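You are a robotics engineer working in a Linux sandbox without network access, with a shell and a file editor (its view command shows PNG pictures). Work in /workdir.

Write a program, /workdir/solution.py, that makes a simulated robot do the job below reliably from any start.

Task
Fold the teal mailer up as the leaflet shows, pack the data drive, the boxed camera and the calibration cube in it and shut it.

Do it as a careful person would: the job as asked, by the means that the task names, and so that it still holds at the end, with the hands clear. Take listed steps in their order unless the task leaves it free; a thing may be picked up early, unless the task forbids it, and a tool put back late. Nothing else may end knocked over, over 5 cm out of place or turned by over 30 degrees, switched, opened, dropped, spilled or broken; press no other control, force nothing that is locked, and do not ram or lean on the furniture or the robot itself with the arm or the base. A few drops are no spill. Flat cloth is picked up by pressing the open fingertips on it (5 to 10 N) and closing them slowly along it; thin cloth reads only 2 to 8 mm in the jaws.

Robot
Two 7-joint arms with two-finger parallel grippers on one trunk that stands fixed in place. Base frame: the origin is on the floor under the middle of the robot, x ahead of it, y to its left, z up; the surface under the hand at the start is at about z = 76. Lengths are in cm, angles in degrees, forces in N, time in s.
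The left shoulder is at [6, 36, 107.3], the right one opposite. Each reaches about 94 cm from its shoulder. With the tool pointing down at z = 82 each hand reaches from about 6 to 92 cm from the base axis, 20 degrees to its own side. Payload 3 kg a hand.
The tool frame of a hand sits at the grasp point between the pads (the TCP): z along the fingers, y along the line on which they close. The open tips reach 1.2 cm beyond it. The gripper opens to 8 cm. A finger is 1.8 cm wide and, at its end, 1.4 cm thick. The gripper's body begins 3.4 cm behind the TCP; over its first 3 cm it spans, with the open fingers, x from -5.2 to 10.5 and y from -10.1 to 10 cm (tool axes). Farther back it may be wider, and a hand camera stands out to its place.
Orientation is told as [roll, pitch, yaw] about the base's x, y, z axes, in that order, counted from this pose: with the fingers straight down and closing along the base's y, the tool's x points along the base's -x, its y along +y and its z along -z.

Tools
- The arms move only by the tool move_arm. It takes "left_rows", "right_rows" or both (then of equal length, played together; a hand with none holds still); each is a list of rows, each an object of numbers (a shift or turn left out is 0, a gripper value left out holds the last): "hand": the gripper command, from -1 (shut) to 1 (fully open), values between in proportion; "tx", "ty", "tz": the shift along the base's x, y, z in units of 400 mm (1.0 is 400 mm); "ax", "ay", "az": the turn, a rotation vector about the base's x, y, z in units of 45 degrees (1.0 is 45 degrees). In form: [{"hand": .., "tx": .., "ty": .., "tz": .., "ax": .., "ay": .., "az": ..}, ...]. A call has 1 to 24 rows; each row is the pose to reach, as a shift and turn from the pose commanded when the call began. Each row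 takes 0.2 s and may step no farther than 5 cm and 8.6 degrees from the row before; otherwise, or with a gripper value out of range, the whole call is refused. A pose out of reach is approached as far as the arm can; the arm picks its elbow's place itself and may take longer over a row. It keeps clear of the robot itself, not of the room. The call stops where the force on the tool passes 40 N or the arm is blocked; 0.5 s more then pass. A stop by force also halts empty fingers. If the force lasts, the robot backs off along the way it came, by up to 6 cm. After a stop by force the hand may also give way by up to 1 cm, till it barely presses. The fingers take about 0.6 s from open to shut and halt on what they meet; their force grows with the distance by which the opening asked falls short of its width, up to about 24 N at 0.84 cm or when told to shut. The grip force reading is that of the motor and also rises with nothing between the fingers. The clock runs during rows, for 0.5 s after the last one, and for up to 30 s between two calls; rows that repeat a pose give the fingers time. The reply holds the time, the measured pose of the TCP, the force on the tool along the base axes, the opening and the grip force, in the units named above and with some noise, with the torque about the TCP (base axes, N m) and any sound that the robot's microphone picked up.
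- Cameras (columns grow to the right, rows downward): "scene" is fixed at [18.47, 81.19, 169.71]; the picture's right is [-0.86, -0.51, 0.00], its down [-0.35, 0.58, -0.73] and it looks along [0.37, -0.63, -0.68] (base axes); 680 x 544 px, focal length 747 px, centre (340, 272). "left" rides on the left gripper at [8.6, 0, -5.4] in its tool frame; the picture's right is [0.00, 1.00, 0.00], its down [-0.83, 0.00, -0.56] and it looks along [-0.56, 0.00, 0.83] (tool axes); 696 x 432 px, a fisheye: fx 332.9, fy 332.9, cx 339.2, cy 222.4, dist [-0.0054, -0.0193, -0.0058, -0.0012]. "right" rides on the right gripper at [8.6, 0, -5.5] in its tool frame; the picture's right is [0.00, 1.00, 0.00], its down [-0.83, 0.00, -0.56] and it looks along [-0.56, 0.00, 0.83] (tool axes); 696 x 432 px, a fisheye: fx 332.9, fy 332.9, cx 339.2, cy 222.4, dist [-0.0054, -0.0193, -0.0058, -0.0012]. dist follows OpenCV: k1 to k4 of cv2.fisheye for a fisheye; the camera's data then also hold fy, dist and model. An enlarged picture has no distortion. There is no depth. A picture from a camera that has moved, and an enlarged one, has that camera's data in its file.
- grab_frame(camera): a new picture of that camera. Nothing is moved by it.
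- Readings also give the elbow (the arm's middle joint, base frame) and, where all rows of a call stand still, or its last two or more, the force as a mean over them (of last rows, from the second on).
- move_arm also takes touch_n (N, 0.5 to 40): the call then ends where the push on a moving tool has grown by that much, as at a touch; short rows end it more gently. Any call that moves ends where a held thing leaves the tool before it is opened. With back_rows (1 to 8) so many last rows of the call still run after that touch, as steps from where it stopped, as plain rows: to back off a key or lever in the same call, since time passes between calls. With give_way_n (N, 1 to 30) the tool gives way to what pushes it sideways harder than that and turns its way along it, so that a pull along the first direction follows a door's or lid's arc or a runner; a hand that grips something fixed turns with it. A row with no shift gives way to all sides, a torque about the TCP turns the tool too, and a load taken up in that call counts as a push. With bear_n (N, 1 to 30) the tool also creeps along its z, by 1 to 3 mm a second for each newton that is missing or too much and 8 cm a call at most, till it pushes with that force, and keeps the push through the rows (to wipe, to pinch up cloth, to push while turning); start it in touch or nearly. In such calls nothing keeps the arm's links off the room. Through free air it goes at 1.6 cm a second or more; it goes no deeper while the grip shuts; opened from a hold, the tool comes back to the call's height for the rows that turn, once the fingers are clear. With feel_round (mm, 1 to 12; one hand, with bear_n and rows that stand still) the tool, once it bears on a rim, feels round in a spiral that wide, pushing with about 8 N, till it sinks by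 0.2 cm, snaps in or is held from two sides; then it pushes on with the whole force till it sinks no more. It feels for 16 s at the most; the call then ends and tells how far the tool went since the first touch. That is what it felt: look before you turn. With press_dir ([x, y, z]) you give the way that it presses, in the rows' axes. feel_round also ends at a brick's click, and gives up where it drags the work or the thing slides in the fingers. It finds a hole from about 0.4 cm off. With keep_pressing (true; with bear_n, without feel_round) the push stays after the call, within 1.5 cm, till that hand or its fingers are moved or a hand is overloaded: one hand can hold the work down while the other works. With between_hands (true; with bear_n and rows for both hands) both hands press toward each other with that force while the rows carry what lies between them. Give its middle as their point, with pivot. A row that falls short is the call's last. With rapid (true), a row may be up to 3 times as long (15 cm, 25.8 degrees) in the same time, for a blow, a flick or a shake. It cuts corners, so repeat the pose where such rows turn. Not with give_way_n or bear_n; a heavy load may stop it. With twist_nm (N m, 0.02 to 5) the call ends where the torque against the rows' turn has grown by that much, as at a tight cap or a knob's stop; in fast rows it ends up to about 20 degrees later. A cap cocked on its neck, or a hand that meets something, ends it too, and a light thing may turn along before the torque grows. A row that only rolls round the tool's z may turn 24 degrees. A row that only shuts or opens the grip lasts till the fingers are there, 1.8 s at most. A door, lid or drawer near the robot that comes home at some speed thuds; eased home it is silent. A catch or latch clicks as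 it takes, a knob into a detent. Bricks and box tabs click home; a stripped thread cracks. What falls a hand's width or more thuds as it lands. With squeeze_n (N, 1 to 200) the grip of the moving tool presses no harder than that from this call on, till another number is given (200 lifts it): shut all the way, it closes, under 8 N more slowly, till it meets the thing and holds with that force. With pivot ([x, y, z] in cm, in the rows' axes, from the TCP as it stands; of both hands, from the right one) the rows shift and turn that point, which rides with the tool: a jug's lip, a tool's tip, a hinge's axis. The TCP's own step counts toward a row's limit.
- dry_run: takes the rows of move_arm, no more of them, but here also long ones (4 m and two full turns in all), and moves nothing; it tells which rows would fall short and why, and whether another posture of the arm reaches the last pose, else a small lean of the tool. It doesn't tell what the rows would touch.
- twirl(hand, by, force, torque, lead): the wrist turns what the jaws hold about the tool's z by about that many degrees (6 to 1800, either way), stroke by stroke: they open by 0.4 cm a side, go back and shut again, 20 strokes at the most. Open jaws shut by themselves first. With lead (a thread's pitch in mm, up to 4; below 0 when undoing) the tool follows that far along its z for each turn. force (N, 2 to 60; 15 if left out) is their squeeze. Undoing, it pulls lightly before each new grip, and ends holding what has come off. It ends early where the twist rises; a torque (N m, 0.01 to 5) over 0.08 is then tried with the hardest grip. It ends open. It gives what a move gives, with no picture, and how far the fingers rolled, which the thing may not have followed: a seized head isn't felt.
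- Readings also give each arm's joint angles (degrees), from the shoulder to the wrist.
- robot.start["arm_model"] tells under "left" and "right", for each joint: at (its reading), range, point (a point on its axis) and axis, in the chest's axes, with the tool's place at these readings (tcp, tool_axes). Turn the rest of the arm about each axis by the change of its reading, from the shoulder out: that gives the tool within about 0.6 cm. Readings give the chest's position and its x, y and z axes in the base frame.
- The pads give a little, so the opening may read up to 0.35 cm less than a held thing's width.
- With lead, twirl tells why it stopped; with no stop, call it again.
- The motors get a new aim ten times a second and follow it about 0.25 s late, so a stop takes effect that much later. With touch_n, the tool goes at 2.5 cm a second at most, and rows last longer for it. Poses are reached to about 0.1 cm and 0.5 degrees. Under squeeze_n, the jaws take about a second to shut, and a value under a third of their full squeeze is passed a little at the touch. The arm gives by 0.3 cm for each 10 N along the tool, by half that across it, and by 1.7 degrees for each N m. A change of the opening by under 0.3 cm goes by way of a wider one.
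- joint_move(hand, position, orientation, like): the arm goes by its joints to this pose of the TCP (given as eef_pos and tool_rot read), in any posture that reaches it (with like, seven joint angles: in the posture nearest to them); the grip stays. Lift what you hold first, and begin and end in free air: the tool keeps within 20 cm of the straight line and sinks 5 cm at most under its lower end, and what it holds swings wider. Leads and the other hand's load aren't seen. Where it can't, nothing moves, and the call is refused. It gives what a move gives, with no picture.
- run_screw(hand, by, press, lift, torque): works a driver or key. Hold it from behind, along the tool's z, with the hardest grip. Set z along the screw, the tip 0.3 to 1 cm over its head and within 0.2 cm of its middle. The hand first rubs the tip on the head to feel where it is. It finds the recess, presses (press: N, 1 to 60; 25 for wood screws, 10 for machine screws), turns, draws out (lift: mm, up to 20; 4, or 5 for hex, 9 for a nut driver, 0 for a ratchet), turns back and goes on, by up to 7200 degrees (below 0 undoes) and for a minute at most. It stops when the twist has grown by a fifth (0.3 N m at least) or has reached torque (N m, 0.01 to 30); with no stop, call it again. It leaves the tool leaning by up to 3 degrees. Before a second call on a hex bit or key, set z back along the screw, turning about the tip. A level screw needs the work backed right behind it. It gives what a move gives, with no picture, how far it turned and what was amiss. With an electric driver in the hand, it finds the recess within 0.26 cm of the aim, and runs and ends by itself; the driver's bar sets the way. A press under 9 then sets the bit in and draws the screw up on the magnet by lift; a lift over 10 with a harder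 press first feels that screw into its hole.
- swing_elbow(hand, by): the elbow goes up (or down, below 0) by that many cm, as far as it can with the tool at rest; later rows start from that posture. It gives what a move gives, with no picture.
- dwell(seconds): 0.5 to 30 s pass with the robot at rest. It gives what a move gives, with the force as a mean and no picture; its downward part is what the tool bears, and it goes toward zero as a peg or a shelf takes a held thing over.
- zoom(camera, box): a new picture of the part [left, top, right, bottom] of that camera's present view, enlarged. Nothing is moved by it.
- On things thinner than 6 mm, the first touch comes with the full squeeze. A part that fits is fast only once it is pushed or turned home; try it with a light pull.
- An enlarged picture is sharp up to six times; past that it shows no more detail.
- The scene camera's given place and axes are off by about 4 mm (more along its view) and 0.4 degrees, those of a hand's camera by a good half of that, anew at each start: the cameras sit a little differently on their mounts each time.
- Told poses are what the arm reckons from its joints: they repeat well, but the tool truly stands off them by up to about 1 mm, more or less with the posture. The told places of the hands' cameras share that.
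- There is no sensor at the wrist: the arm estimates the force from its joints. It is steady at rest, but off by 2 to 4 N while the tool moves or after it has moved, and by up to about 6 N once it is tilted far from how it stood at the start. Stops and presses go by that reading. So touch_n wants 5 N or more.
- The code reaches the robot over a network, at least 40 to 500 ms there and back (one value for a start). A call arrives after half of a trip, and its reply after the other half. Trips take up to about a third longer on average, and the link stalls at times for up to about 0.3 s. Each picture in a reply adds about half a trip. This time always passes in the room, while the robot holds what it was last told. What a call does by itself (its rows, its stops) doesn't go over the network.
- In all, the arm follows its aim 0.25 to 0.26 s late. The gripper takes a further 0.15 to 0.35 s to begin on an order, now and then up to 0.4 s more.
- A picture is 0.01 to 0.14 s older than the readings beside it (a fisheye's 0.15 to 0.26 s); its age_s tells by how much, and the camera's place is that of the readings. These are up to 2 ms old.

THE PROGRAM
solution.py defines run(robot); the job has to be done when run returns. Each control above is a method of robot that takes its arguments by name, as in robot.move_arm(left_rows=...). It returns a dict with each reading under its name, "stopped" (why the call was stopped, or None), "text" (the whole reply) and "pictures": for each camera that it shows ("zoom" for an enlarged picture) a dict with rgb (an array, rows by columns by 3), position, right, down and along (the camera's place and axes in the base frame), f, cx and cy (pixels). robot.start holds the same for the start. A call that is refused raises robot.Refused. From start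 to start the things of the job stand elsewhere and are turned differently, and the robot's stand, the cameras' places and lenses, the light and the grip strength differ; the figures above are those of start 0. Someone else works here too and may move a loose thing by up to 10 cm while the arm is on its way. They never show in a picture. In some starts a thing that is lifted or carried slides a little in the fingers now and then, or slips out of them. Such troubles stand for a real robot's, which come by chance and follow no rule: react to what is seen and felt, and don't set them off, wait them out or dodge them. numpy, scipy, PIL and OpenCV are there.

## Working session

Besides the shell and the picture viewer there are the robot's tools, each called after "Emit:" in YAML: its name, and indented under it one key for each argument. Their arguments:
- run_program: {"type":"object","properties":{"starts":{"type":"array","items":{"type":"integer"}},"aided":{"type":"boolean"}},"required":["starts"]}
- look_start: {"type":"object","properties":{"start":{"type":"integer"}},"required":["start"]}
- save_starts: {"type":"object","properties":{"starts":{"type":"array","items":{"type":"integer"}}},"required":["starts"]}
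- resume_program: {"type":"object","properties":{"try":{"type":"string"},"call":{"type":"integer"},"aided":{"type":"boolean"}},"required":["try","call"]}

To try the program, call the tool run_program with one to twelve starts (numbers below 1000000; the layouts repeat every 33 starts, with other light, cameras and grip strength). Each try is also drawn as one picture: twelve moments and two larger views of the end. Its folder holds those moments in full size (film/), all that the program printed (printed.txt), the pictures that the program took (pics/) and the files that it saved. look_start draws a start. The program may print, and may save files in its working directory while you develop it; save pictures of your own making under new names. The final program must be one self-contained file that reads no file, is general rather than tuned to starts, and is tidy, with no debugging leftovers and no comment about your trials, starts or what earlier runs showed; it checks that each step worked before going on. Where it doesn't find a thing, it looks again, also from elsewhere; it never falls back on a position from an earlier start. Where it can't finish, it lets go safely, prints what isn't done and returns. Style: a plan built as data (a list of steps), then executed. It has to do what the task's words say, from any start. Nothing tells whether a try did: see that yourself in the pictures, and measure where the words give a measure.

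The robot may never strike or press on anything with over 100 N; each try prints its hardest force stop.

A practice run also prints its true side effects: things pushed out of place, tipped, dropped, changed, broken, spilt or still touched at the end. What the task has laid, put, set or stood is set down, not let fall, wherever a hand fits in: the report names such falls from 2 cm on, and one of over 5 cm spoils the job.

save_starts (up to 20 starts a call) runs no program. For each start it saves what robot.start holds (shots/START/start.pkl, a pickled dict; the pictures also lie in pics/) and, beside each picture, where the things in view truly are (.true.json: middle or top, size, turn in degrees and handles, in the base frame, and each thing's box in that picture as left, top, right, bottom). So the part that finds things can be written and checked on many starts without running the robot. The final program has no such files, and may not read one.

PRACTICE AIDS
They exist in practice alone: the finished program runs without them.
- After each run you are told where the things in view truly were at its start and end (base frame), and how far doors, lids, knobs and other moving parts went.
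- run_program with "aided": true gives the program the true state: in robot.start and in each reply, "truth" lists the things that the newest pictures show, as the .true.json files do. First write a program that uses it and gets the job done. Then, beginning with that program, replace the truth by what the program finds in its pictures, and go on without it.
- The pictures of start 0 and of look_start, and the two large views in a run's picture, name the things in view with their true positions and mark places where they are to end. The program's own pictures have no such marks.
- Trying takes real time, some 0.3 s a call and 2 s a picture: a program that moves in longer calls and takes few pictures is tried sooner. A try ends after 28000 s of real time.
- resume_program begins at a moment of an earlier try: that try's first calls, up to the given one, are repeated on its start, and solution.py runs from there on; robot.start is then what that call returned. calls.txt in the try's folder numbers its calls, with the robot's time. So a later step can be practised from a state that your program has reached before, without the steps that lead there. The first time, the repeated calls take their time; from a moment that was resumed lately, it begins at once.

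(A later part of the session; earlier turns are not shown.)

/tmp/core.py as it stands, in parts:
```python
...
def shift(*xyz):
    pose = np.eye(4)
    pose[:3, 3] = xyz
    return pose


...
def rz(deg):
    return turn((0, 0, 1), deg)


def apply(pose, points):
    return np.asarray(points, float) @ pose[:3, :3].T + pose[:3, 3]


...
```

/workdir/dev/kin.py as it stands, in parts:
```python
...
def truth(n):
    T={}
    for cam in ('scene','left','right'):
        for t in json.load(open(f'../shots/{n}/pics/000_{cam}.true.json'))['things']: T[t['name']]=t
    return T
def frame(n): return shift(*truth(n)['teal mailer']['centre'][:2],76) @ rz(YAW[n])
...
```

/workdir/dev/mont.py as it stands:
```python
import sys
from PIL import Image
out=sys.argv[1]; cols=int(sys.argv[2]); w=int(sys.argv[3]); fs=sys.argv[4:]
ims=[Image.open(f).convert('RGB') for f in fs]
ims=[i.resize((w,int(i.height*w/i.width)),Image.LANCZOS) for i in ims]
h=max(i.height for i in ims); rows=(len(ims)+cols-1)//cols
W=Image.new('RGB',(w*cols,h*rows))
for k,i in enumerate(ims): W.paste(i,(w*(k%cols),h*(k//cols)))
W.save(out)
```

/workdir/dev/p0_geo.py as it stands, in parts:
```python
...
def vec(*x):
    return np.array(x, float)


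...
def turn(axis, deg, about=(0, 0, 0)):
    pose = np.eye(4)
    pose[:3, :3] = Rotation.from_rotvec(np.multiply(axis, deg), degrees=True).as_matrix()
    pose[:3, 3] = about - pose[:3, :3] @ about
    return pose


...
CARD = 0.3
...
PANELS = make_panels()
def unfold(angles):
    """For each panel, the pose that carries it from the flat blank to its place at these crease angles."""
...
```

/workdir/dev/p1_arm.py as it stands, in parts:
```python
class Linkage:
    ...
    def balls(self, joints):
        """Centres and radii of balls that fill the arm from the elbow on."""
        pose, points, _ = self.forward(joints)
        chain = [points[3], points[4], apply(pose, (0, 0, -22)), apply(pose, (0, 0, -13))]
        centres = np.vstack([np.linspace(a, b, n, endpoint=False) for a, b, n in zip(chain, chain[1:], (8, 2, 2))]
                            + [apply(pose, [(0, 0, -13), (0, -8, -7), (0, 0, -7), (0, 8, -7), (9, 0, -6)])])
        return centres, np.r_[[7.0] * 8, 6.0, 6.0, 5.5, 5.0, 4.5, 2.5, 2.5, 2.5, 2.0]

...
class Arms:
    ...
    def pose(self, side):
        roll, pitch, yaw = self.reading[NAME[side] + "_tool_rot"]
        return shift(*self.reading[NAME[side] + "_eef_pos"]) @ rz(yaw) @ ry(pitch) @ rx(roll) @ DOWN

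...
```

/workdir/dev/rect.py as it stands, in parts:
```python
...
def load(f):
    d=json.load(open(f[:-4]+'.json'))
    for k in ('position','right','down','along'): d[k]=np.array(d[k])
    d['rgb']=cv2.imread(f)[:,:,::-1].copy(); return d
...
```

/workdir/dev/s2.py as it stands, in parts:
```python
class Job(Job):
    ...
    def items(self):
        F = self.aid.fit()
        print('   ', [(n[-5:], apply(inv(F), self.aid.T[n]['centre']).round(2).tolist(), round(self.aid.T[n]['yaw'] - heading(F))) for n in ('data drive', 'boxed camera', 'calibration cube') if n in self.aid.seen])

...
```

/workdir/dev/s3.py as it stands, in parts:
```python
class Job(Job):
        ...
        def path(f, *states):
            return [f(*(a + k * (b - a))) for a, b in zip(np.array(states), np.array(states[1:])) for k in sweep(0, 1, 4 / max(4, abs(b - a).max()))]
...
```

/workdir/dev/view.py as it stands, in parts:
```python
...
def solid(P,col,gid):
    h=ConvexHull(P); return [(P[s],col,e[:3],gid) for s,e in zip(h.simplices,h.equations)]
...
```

View /tmp/m.png

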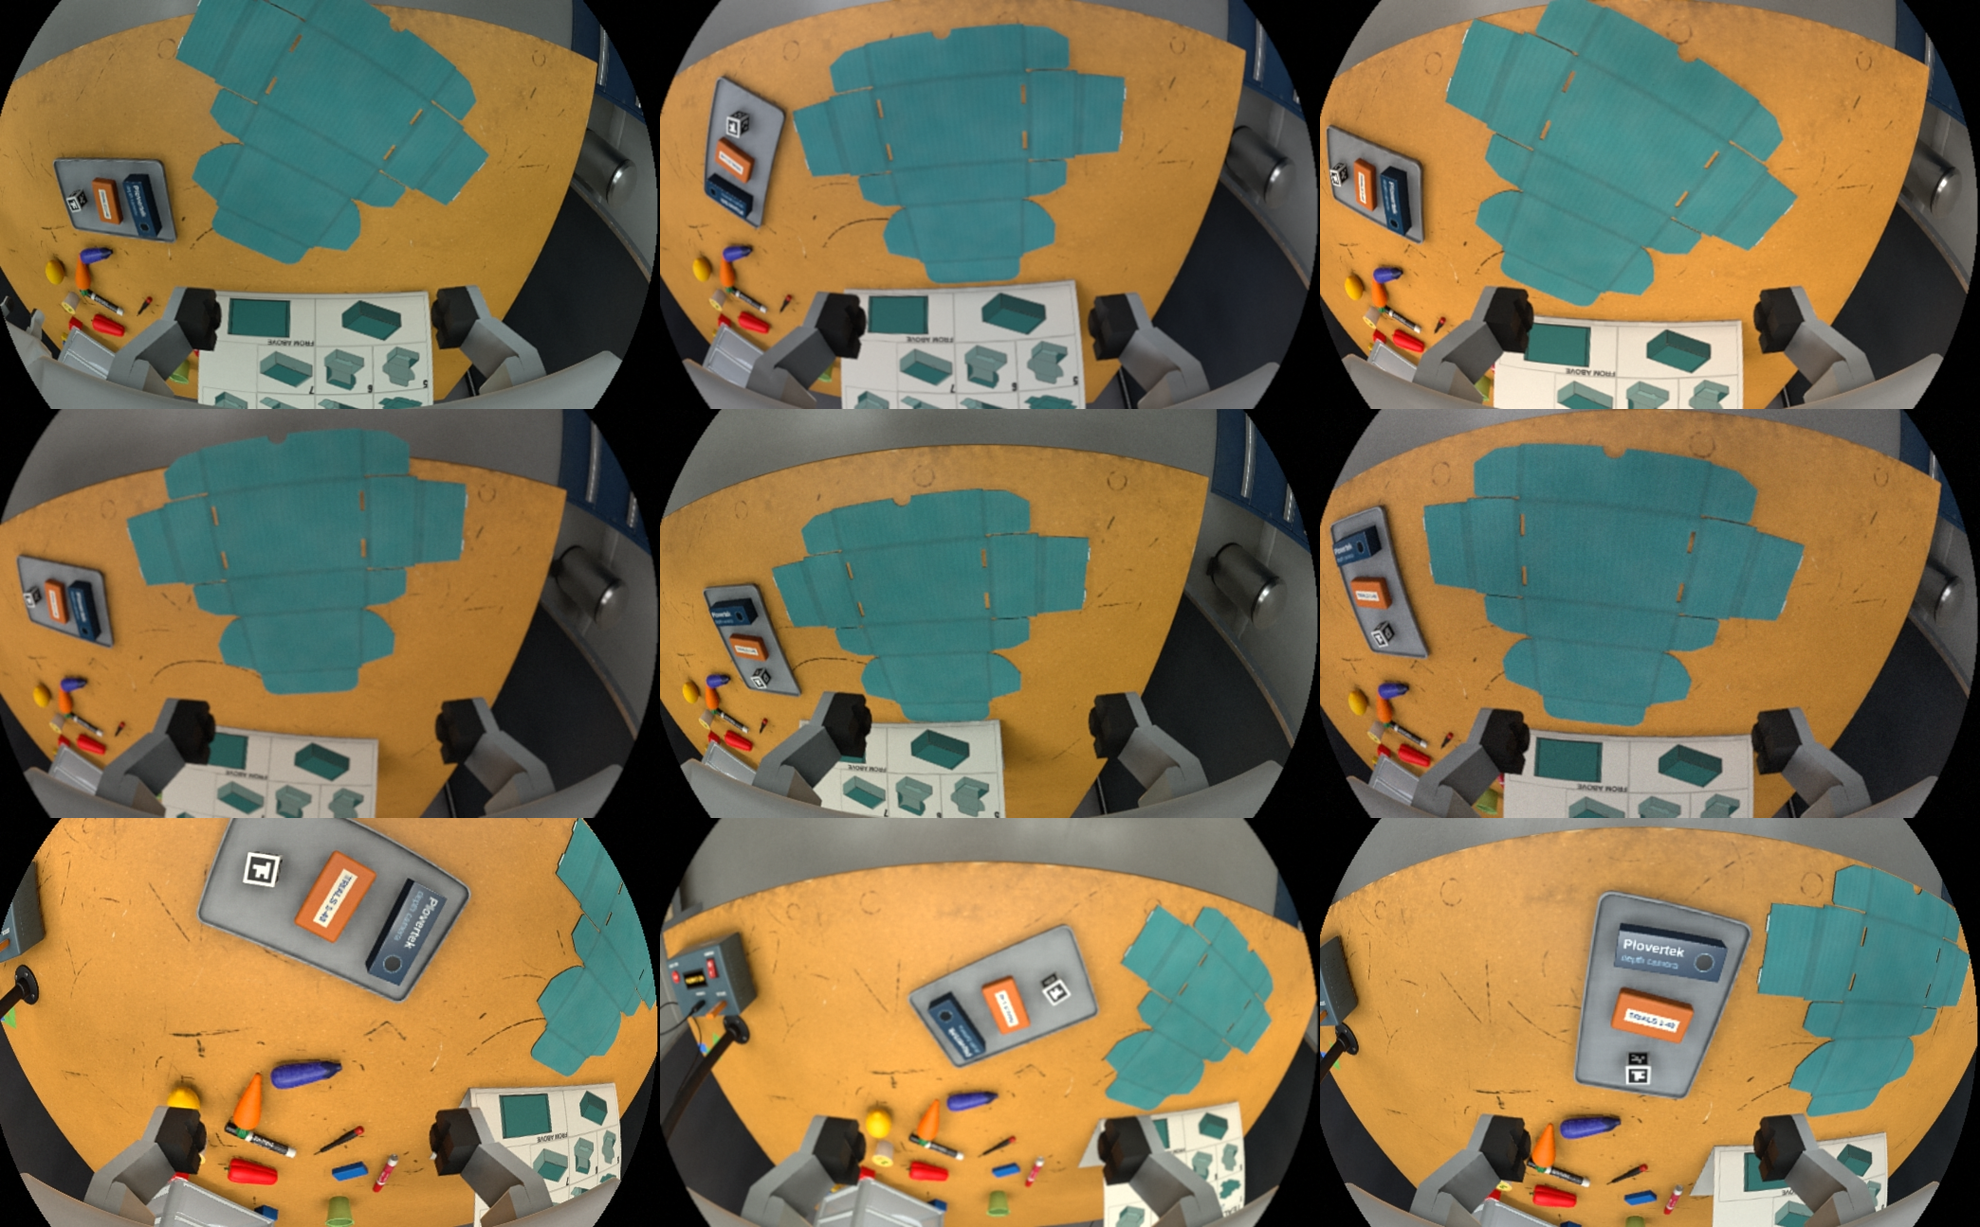

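```bash
cd /workdir/dev; python mont.py /tmp/m.png 2 696 ../runs/053_start0/pics/{208,218,228}_right.png ../runs/058_start0/pics/304_scene.png; cat ../runs/058_start0/calls.txt | head -5; wc -l ../runs/058_start0/calls.txt
```

```text
1 3.5 s move_arm
2 5.1 s move_arm
3 7.0 s move_arm
4 8.5 s move_arm
5 10.7 s move_arm
246 ../runs/058_start0/calls.txt
```

View /tmp/m.png

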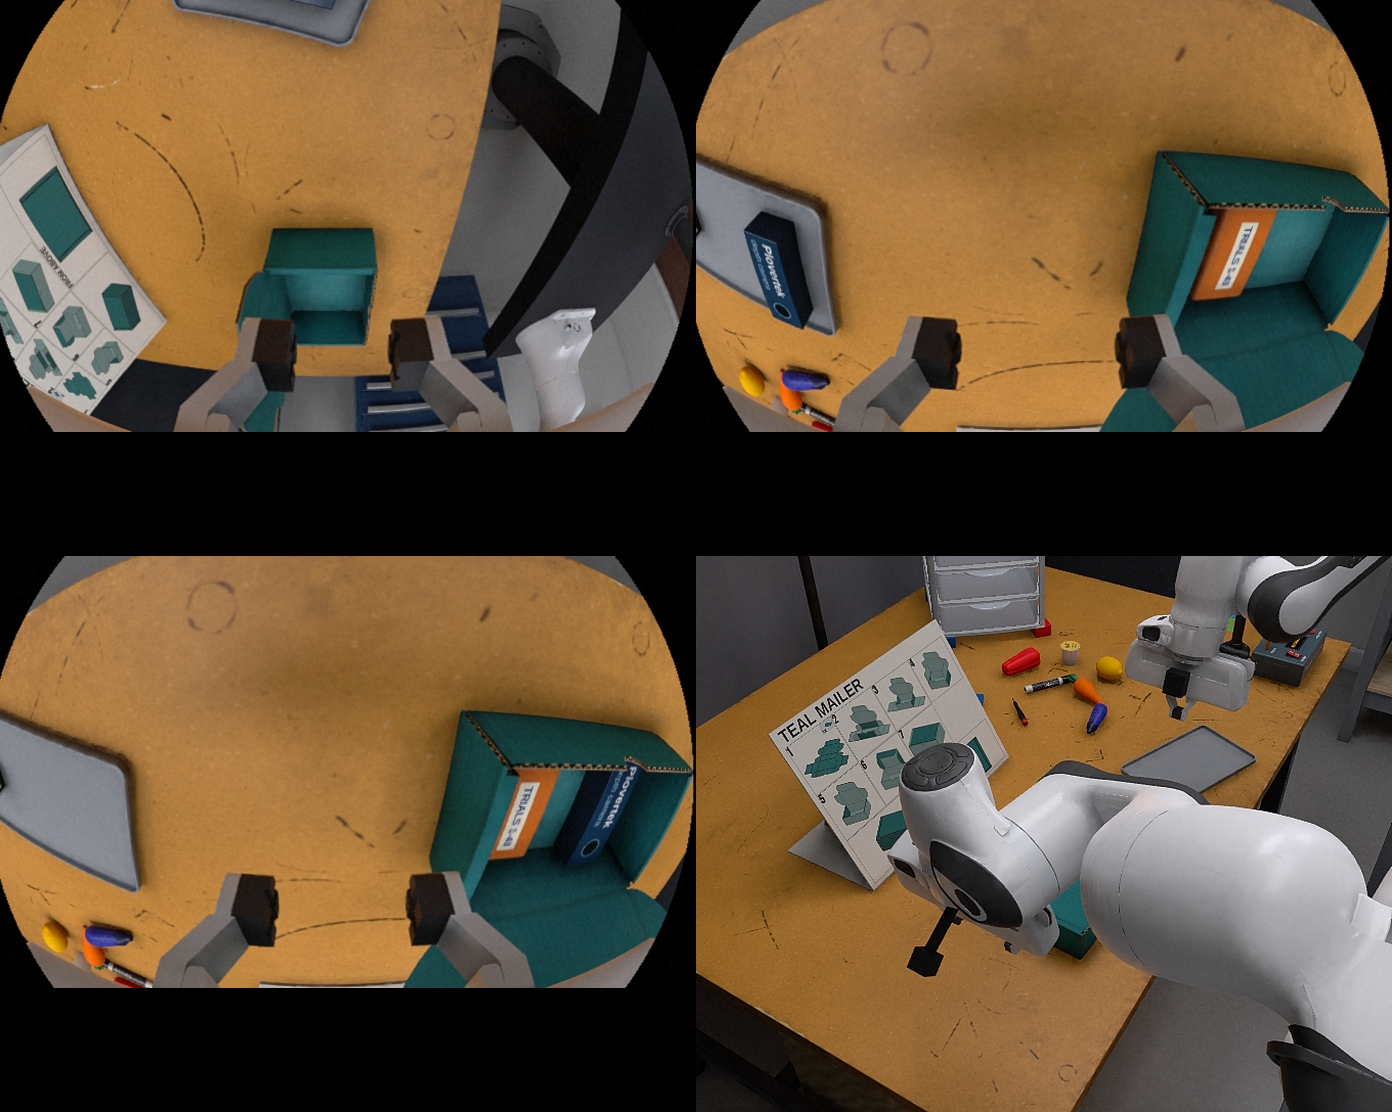

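```bash
cd /workdir/dev; sed -n 50,200p lib0.py | grep -n -A14 "def project"; cat > /tmp/c.py <<'E'
import sys; sys.path.insert(0,'/workdir/dev')
from kin import *
np.set_printoptions(precision=2,suppress=True,linewidth=170)
def proj(p,P):
    d=(np.array(P,float)-p['position'])@np.array([p['right'],p['down'],p['along']]).T
    if p.get('model')=='fisheye':
        r=np.hypot(d[...,0],d[...,1]); th=np.arctan2(r,d[...,2]); k=p['dist']; td=th*(1+k[0]*th**2+k[1]*th**4+k[2]*th**6+k[3]*th**8)
        return np.stack([p['cx']+p['f']*td*d[...,0]/r,p['cy']+p['fy']*td*d[...,1]/r],-1)
    return np.stack([p['cx']+p['f']*d[...,0]/d[...,2],p['cy']+p['f']*d[...,1]/d[...,2]],-1)
def col(p,P):
    q=proj(p,P).round().astype(int); h,w=p['rgb'].shape[:2]; ok=(q[:,0]>=0)&(q[:,0]<w)&(q[:,1]>=0)&(q[:,1]<h)
    if ok.sum()<3: return '        -        '
    c=np.median(p['rgb'][q[ok,1],q[ok,0]],0)+4.; return f'{c.max():4.0f} {np.log(c[1]/c[0]):5.2f} {np.log(c[2]/c[1]):5.2f} '
G=np.array([(a,b,0) for a in np.linspace(-1,1,5) for b in np.linspace(-1,1,5)])
for n in range(20):
    S=pickle.load(open(f'../shots/{n}/start.pkl','rb')); F=frame(n); T=truth(n)
    for cam in ('left','right'):
        p=S['pictures'][cam]; out=f'{n:2} {cam[0]} z{T["teal mailer"]["foot_top_z"][0]} f{p["f"]:.0f} teal'+col(p,apply(F,G*4+(0,0,.3)))+'table'+col(p,apply(F,G*2+(12,-19,0)))
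        if 'data drive' in T and 'post tray' in T and 'boxed camera' in T:
            t=T['data drive']; out+='drive'+col(p,apply(shift(*t['centre'])@rz(t['yaw']),G*(3,.2,0)+(0,1.6,.9)))
            t=T['boxed camera']; out+='cam'+col(p,apply(shift(*t['centre'])@rz(t['yaw']),G*(4,1.3,0)+(0,0,1.3)))
            t=T['post tray']; out+='tray'+col(p,apply(shift(*t['centre'])@rz(t['yaw']),G*(.5,3,0)+(-5,-6,-.2)))
        if n%2==0 or cam=='right': print(out)
E
python /tmp/c.py
```

```text
28:def project(pic,P):
29-    P=np.atleast_2d(P)-pic['position']
30-    x,y,z=P@pic['right'],P@pic['down'],P@pic['along']
31-    if pic.get('model')=='fisheye':
32-        r=np.hypot(x,y)+1e-9; t=np.arctan2(r,z); k=pic['dist']
33-        td=t*(1+k[0]*t**2+k[1]*t**4+k[2]*t**6+k[3]*t**8)
34-        return np.c_[pic['cx']+pic['f']*td*x/r,pic['cy']+pic.get('fy',pic['f'])*td*y/r]
35-    return np.c_[pic['cx']+pic['f']*x/z,pic['cy']+pic['f']*y/z]
 0 l z76.0 f333 teal 129  0.70  0.05 table 194 -0.32 -0.63 drive 209 -0.56 -0.59 cam 103  0.34  0.29 tray        -        
 0 r z76.0 f333 teal 138  0.68  0.04 table 204 -0.35 -0.64 drive 223 -0.57 -0.48 cam 109  0.20  0.26 tray 160  0.02  0.06 
 1 r z76.0 f333 teal   4  0.00  0.00 table 157 -0.34 -0.68 drive 153 -0.61 -0.73 cam  76  0.20  0.14 tray 113  0.01  0.00 
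 2 l z76.0 f333 teal 128  0.69  0.03 table 189 -0.33 -0.66 drive 196 -0.53 -0.47 cam  92  0.45  0.38 tray 150  0.04  0.05 
 2 r z76.0 f333 teal 139  0.67  0.07 table 210 -0.36 -0.67 drive 227 -0.59 -0.56 cam 111  0.30  0.30 tray 169  0.01  0.07 
 3 r z76.0 f333 teal 139  0.63 -0.03 table 199 -0.36 -0.79 drive 215 -0.57 -0.68 cam 116  0.11  0.11 tray 157  0.01 -0.03 
 4 l z76.0 f333 teal 148  0.58 -0.03 table 237 -0.41 -0.74 drive 248 -0.58 -0.60 cam  94  0.43  0.24 tray 177 -0.04 -0.03 
 4 r z76.0 f333 teal 127  0.60 -0.05 table 204 -0.41 -0.84 drive 235 -0.63 -0.62 cam  91  0.22  0.19 tray 163 -0.04 -0.05 
 5 r z76.0 f333 teal 124  0.66  0.02 table 182 -0.35 -0.69 drive 193 -0.59 -0.61 cam 102  0.13  0.21 tray 139  0.02  0.04 
 6 l z76.0 f333 teal 135  0.61  0.00 table 221 -0.35 -0.60 drive 222 -0.60 -0.65 cam 104  0.23  0.21 tray 169 -0.01  0.01 
 6 r z76.0 f333 teal   4  0.00  0.00 table 216 -0.34 -0.73 drive 220 -0.55 -0.55 cam 137  0.14  0.15 tray 176  0.04  0.04 
 7 r z76.0 f333 teal 156  0.66 -0.04 table 225 -0.32 -0.74 drive 258 -0.58 -0.65 cam 114  0.33  0.16 tray 179  0.02 -0.03 
 8 l z76.0 f333 teal 120  0.61 -0.05 table 191 -0.38 -0.77 drive 193 -0.65 -0.85 cam  78  0.17  0.12 tray 150 -0.03 -0.04 
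 8 r z76.0 f333 teal 122  0.60 -0.08 table 196 -0.43 -0.92 drive 204 -0.66 -0.87 cam 113  0.04  0.01 tray 154 -0.06 -0.06 
 9 r z76.0 f333 teal 127  0.65 -0.01 table  54 -0.33 -0.26 
10 l z76.0 f333 teal 150  0.62 -0.06 table 228 -0.37 -0.78 drive 241 -0.58 -0.63 cam 116  0.29  0.12 tray 174 -0.01 -0.05 
10 r z76.0 f333 teal 126  0.66  0.00 table 187 -0.35 -0.72 drive 214 -0.58 -0.55 cam 112  0.13  0.15 tray 150  0.01  0.00 
11 r z76.0 f333 teal 139  0.58 -0.07 table 223 -0.40 -0.85 
12 l z76.0 f333 teal 122  0.73 -0.02 table 178 -0.32 -0.82 drive 180 -0.49 -0.41 cam  82  0.03  0.14 tray 143  0.04 -0.01 
12 r z76.0 f333 teal 104  0.67 -0.05 table 160 -0.39 -0.97 drive 163 -0.65 -0.95 cam  67  0.45  0.20 tray 120 -0.01 -0.05 
13 r z76.0 f333 teal 122  0.66 -0.02 table 190 -0.35 -0.82 
14 l z76.0 f333 teal 126  0.71  0.02 table 174 -0.24 -0.60 
14 r z76.0 f333 teal 125  0.69 -0.01 table 192 -0.32 -0.70 
15 r z76.0 f333 teal 109  0.67 -0.01 table 178 -0.35 -0.80 drive 205 -0.60 -0.67 cam  95  0.27  0.21 tray 145  0.02  0.00 
16 l z76.0 f333 teal 120  0.65  0.03 table 183 -0.35 -0.70 drive 199 -0.59 -0.61 cam  95  0.36  0.26 tray 145  0.00  0.04 
16 r z76.0 f333 teal 125  0.67 -0.01 table 197 -0.35 -0.74 drive 220 -0.57 -0.59 cam 112  0.15  0.13 tray 156  0.02  0.01 
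17 r z76.0 f333 teal 133  0.69  0.02 table 204 -0.33 -0.77 drive 209 -0.57 -0.64 cam 109  0.20  0.16 tray 157  0.05  0.01 
18 l z76.0 f333 teal 123  0.67 -0.02 table 194 -0.38 -0.78 drive 210 -0.59 -0.63 cam  91  0.45  0.21 tray 148 -0.02 -0.03 
18 r z76.0 f333 teal 132  0.70  0.01 table 207 -0.32 -0.72 drive 231 -0.55 -0.57 cam 144  0.15  0.12 tray 169  0.04  0.02 
19 r z76.0 f333 teal 157  0.69  0.03 table 207 -0.31 -0.68 drive 234 -0.54 -0.56 cam 116  0.28  0.25 tray 188  0.06  0.04 
```

```bash
cd /workdir/dev; cat > p2_see.py <<'E'


# ---------------------------------------------------------------- pictures

class Solid:
    """A prism with points along its edges; its sides show bare card except at the given creases."""

    def __init__(self, outline, low, high, creases=None):
        corners = np.array(outline, float)
        hull = cv2.convexHull(corners.astype(np.float32))[:, 0].astype(float)
        planes, bare = [(0, 0, 1, high), (0, 0, -1, -low)], [False, False]
        for a, b in zip(hull, np.roll(hull, -1, 0)):
            normal = vec(b[1] - a[1], a[0] - b[0]) / np.linalg.norm(b - a)
            planes.append((*normal, 0, normal @ a))
            bare.append(creases is not None and all(abs(normal @ (a - point)) > 0.01 for point in creases))
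        self.planes = np.array(planes + planes[:1] * (12 - len(planes)), float)
        self.bare = np.array(bare + [False] * (12 - len(bare)))
        points, ways = [], []
        for a, b in zip(corners, np.roll(corners, -1, 0)):
            count = round(np.linalg.norm(b - a) / 0.6)
            for k in (np.arange(count) + 0.5) / max(count, 1):
                points += [(*(a + k * (b - a)), z) for z in (low, high)]
                ways += [(*(b - a), 0)] * 2
        self.points, self.ways = np.array(points), np.array(ways)
        self.corners = np.array([(*corner, z) for corner in corners for z in (low, high)])
        middle = hull.mean(0)
        self.inside = np.array([(*(middle + 0.8 * (point[:2] - middle)), high) for point in points[::8]])


def creases_of(name):
    return [vec(*point) for child, (parent, point, _, _) in PANELS.items() if parent and name in (child, parent)]


SLABS = {name: Solid(panel[3], 0, CARD, creases_of(name)) for name, panel in PANELS.items()}


def mailer_parts(frame, bend):
    return {name: (frame @ pose, SLABS[name]) for name, pose in unfold(bend).items()}


def cast(parts, eye, rays):
    """For each ray: how far it runs, the part that it hits (-1 for none) and whether it hits bare card."""
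    planes = np.array([solid.planes for _, solid in parts])
    poses = np.array([pose for pose, _ in parts])
    normals = planes[..., :3] @ poses[:, :3, :3].transpose(0, 2, 1)
    room = planes[..., 3] + (normals * (poses[:, None, :3, 3] - eye)).sum(-1)
    rate = (rays @ normals.reshape(-1, 3).T).reshape(len(rays), *room.shape) + 1e-12
    run = room / rate
    entries = np.where(rate < 0, run, -np.inf)
    entry = entries.max(-1)
    entry[(entry > np.where(rate > 0, run, np.inf).min(-1)) | (entry < 0)] = np.inf
    index, part = np.arange(len(rays)), entry.argmin(1)
    depth = entry[index, part]
    bare = np.array([solid.bare for _, solid in parts])[part, entries[index, part].argmax(-1)]
    return depth, np.where(np.isfinite(depth), part, -1), bare


def unit(vectors):
    return vectors / (np.linalg.norm(vectors, axis=-1, keepdims=True) + 1e-12)


def ramp(x, low, high):
    return np.clip((x - low) / (high - low), 0, 1)


class View:
    """One picture, its camera, and the parts of the robot that may be in it."""

    def __init__(self, picture, balls, side=None):
        self.side, self.picture = side, picture
        self.told = shift(*picture["position"])
        self.told[:3, :3] = Rotation.from_matrix(
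            np.transpose([picture[axis] for axis in ("right", "down", "along")])).as_matrix()
        self.pose = self.told
        outside = np.linalg.norm(balls[0] - self.told[:3, 3], axis=1) > balls[1] + 1
        self.balls = balls[0][outside], balls[1][outside]
        self.rgb = cv2.GaussianBlur(picture["rgb"].astype(np.float32), (0, 0), 0.7)
        red, green, blue = np.log(self.rgb + 4).transpose(2, 0, 1)
        self.cool, self.blue = green - red, blue - green
        self.teal = ramp(self.cool, 0.2, 0.4) * ramp(-self.blue, -0.28, -0.16)
        self.wood = ramp(-self.cool, 0.1, 0.2) * ramp(-self.blue, 0.3, 0.45)
        self.signal = self.rgb[..., 1] - self.rgb[..., 0]

    def project(self, points):
        x, y, z = np.moveaxis((points - self.pose[:3, 3]) @ self.pose[:3, :3], -1, 0)
        radius, camera = np.hypot(x, y) + 1e-9, self.picture
        angle = np.arctan2(radius, z)
        if camera.get("model") == "fisheye":
            out = angle * np.polyval([*camera["dist"][::-1], 1], angle ** 2)
        else:
            out = np.tan(angle)
        out = np.where(angle < 1.02, out, 99) / radius
        return camera["cx"] + camera["f"] * out * x, camera["cy"] + camera.get("fy", camera["f"]) * out * y

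    def read(self, layer, points, beyond=0.0):
        """The values of a layer of the picture where these points appear."""
        column, row = self.project(points)
        return ndimage.map_coordinates(layer, [row - HALF_PIXEL, column - HALF_PIXEL], order=1, cval=beyond)

    def shows(self, points):
        """Which points are in the picture and not behind the robot."""
        column, row = self.project(points)
        rays, to_balls = points - self.pose[:3, 3], self.balls[0] - self.pose[:3, 3]
        along = unit(rays) @ to_balls.T
        behind = (along > 0) & (along < np.linalg.norm(rays, axis=-1)[..., None]) \
            & ((to_balls ** 2).sum(1) - along ** 2 < self.balls[1] ** 2)
        rows, columns = self.cool.shape
        return ~behind.any(-1) & (abs(column - columns / 2) < columns / 2 - 4) & (abs(row - rows / 2) < rows / 2 - 4)


HALF_PIXEL = 0.5


class Outline:
    """The points at which a model's coloured faces should end in a view, and where they are seen to end."""

    def __init__(self, view, parts, names, signal, colour, reach):
        self.view, eye, listed = view, view.pose[:3, 3], list(parts.values())
        self.names = list(names)
        owner = np.concatenate([[list(parts).index(name)] * len(parts[name][1].points) for name in names])
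        points = self.place(parts)
        ways = np.vstack([parts[name][1].ways @ parts[name][0][:3, :3].T for name in names])
        rays, far = unit(points - eye), np.linalg.norm(points - eye, axis=1)
        across = unit(np.cross(rays, ways))
        pixel = 1 / view.picture["f"]
        depth, part, bare = (x.reshape(2, -1) for x in cast(
            listed, eye, np.vstack([rays + across * k * pixel for k in (-0.5, 0.5)])))
        own, void = (part == owner) & ~bare, (part < 0) | bare
        keep = (own & void[::-1]).any(0) & (depth > far - 1).all(0) & view.shows(points)
        self.keep, self.owner = keep, owner[keep]
        self.across = (across * np.where(own[0], 1, -1)[:, None])[keep]
        steps = np.arange(-reach - 2, reach + 2.1, 0.5)
        lines = points[keep, None] + (self.across * far[keep, None] * pixel)[:, None] * steps[:, None]
        values, tint = view.read(signal, lines, np.nan), view.read(colour, lines)
        fall = np.nan_to_num(values[:, :-2] - values[:, 2:])
        worth = np.minimum(fall[:, 3:-3], 25) + 0.05 * fall[:, 3:-3]
        worth *= (fall[:, 3:-3] >= np.maximum(fall[:, 2:-4], fall[:, 4:-2])) * ramp(tint[:, :-8], 0.2, 0.7)
        index = np.arange(len(worth))
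        best = (worth * np.exp(-(steps[4:-4] / reach) ** 2)).argmax(1)
        before, peak, after = (fall[index, best + k] for k in (2, 3, 4))
        self.offset = steps[4 + best] + 0.25 * (after - before) / np.maximum(2 * peak - before - after, 1e-3)
        self.found = worth[index, best] > 3.5
        self.pixel = pixel
        self.inner = self.across @ view.pose[:3, :3]

    def place(self, parts):
        return np.vstack([apply(parts[name][0], parts[name][1].points) for name in self.names])

    def misses(self, parts, pose):
        """How far, in pixels, each point of the model in this state is off the edge that was found for it."""
        rays = unit((self.place(parts)[self.keep] - pose[:3, 3]) @ pose[:3, :3])
        return ((rays * self.inner).sum(1) / self.pixel - self.offset)[self.found]

    def support(self, within=1.5):
        return self.found & (abs(self.offset) < within)
E
cat > lab.py <<'E'
import pickle, json, time, sys
for f in ('p0_geo.py','p1_arm.py','p2_see.py'): exec(open('/workdir/dev/'+f).read())
np.set_printoptions(precision=2,suppress=True,linewidth=170)
NOBALLS=(np.array([[0,0,900.]]),np.array([1.]))
def draw(view,outs,scale=2,crop=True):
    im=cv2.resize(view.picture['rgb'],None,fx=scale,fy=scale,interpolation=cv2.INTER_CUBIC)[:,:,::-1].copy(); allp=[]
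    for o,parts in outs:
        P=o.place(parts)[o.keep]; c,r=view.project(P); ok=o.support(); allp.append(np.c_[c,r])
        for x,y,g,f in zip(c,r,ok,o.found): cv2.circle(im,(int(x*scale),int(y*scale)),1,(0,255,0) if g else (0,0,255) if not f else (0,255,255),-1)
    if crop and len(np.vstack(allp)):
        a=np.vstack(allp); lo=np.maximum(0,(a.min(0)-25)*scale).astype(int); hi=((a.max(0)+25)*scale).astype(int); im=im[lo[1]:hi[1],lo[0]:hi[0]]
    return im
def sheet(ims,cols,w,path='/tmp/m.png'):
    ims=[cv2.resize(i,None,fx=min(w/i.shape[1],w/i.shape[0]),fy=min(w/i.shape[1],w/i.shape[0]),interpolation=cv2.INTER_AREA) for i in ims]; rows=[]
    for k in range(0,len(ims),cols):
        h=max(i.shape[0] for i in ims[k:k+cols]); R=np.zeros((h,w*cols,3),np.uint8)
        for j,i in enumerate(ims[k:k+cols]): R[:i.shape[0],j*w:j*w+min(w,i.shape[1])]=i[:,:w]
        rows.append(R)
    cv2.imwrite(path,np.vstack(rows))
E
cat > /tmp/t.py <<'E'
exec(open('/workdir/dev/lab.py').read())
sys.path.insert(0,'/workdir/dev')
from kin import frame
def six(x): return shift(*x[:3])@turn(x[3:],1)
ims=[]; stats={}
for n in range(20):
    S=pickle.load(open(f'/workdir/shots/{n}/start.pkl','rb')); v=View(S['pictures']['left'],NOBALLS); parts=mailer_parts(frame(n),{}); x=np.zeros(6); t=time.time()
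    for reach in (10,5,3,3):
        o=Outline(v,parts,parts,v.signal,v.teal,reach)
        x=optimize.least_squares(lambda x:o.misses(parts,v.told@six(x)),x,loss='cauchy',f_scale=reach/4).x; v.pose=v.told@six(x)
    m=o.misses(parts,v.pose); print(n,x,len(m),o.support().mean().round(2),np.median(abs(m)).round(2),np.median(m).round(2),round(time.time()-t,2))
    if n in (2,9): ims.append(draw(v,[(o,parts)],3))
    idx=np.nonzero(o.keep)[0][o.found]; far=np.linalg.norm(o.place(parts)[idx]-v.pose[:3,3],axis=1)
    for i,mm,f in zip(idx,m,far): stats.setdefault(i,[]).append(mm*f/333)
sheet(ims,2,950)
pickle.dump(stats,open('/tmp/stats.pkl','wb'))
E
python /tmp/t.py
```

```text
0 [-0.21  0.2   0.    0.02  0.06 -0.13] 316 0.97 0.28 0.09 0.1
1 [-0.22  0.22 -0.52  0.03  0.25  0.06] 418 1.0 0.3 0.14 0.1
2 [ 0.17  0.01  0.19 -0.13  0.12 -0.15] 485 0.96 0.31 0.1 0.09
3 [-0.03  0.22  0.18  0.32  0.23 -0.19] 416 0.99 0.24 0.05 0.11
4 [-0.33  0.07 -0.15 -0.12  0.21  0.24] 411 0.98 0.3 0.12 0.1
5 [-0.12  0.35  0.02  0.31  0.05 -0.27] 424 0.99 0.27 0.09 0.09
6 [ 0.33  0.34  0.4   0.19 -0.51 -0.08] 328 0.93 0.29 0.08 0.09
7 [0.02 0.1  0.13 0.49 0.37 0.1 ] 417 0.97 0.27 0.11 0.09
8 [-0.01  0.16  0.37  0.11 -0.06  0.03] 431 0.99 0.32 0.14 0.09
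9 [-0.31  0.16  0.01 -0.17  0.15 -0.05] 479 0.96 0.33 0.14 0.09
10 [-0.14 -0.11  0.12  0.22  0.09  0.08] 479 0.98 0.29 0.12 0.09
11 [ 0.12 -0.06 -0.01 -0.02 -0.08 -0.27] 375 0.97 0.32 0.16 0.09
12 [-0.04  0.24 -0.24 -0.16  0.1  -0.1 ] 412 0.94 0.26 0.06 0.09
13 [ 0.5   0.3   0.22  0.13 -0.04 -0.12] 343 0.97 0.32 0.1 0.09
14 [-0.26  0.26 -0.38 -0.12  0.21  0.12] 316 0.97 0.31 0.14 0.09
15 [ 0.07  0.26 -0.11 -0.32 -0.27 -0.31] 395 0.99 0.34 0.14 0.09
16 [ 0.08 -0.22  0.2  -0.16  0.03  0.13] 411 0.96 0.27 0.09 0.09
17 [ 0.02  0.13  0.02  0.23  0.12 -0.12] 384 0.95 0.18 0.04 0.08
18 [-0.24 -0.06  0.03  0.2   0.16  0.13] 427 0.94 0.29 0.09 0.08
19 [-0.05  0.06  0.   -0.1   0.04 -0.08] 479 0.99 0.25 0.08 0.09
```

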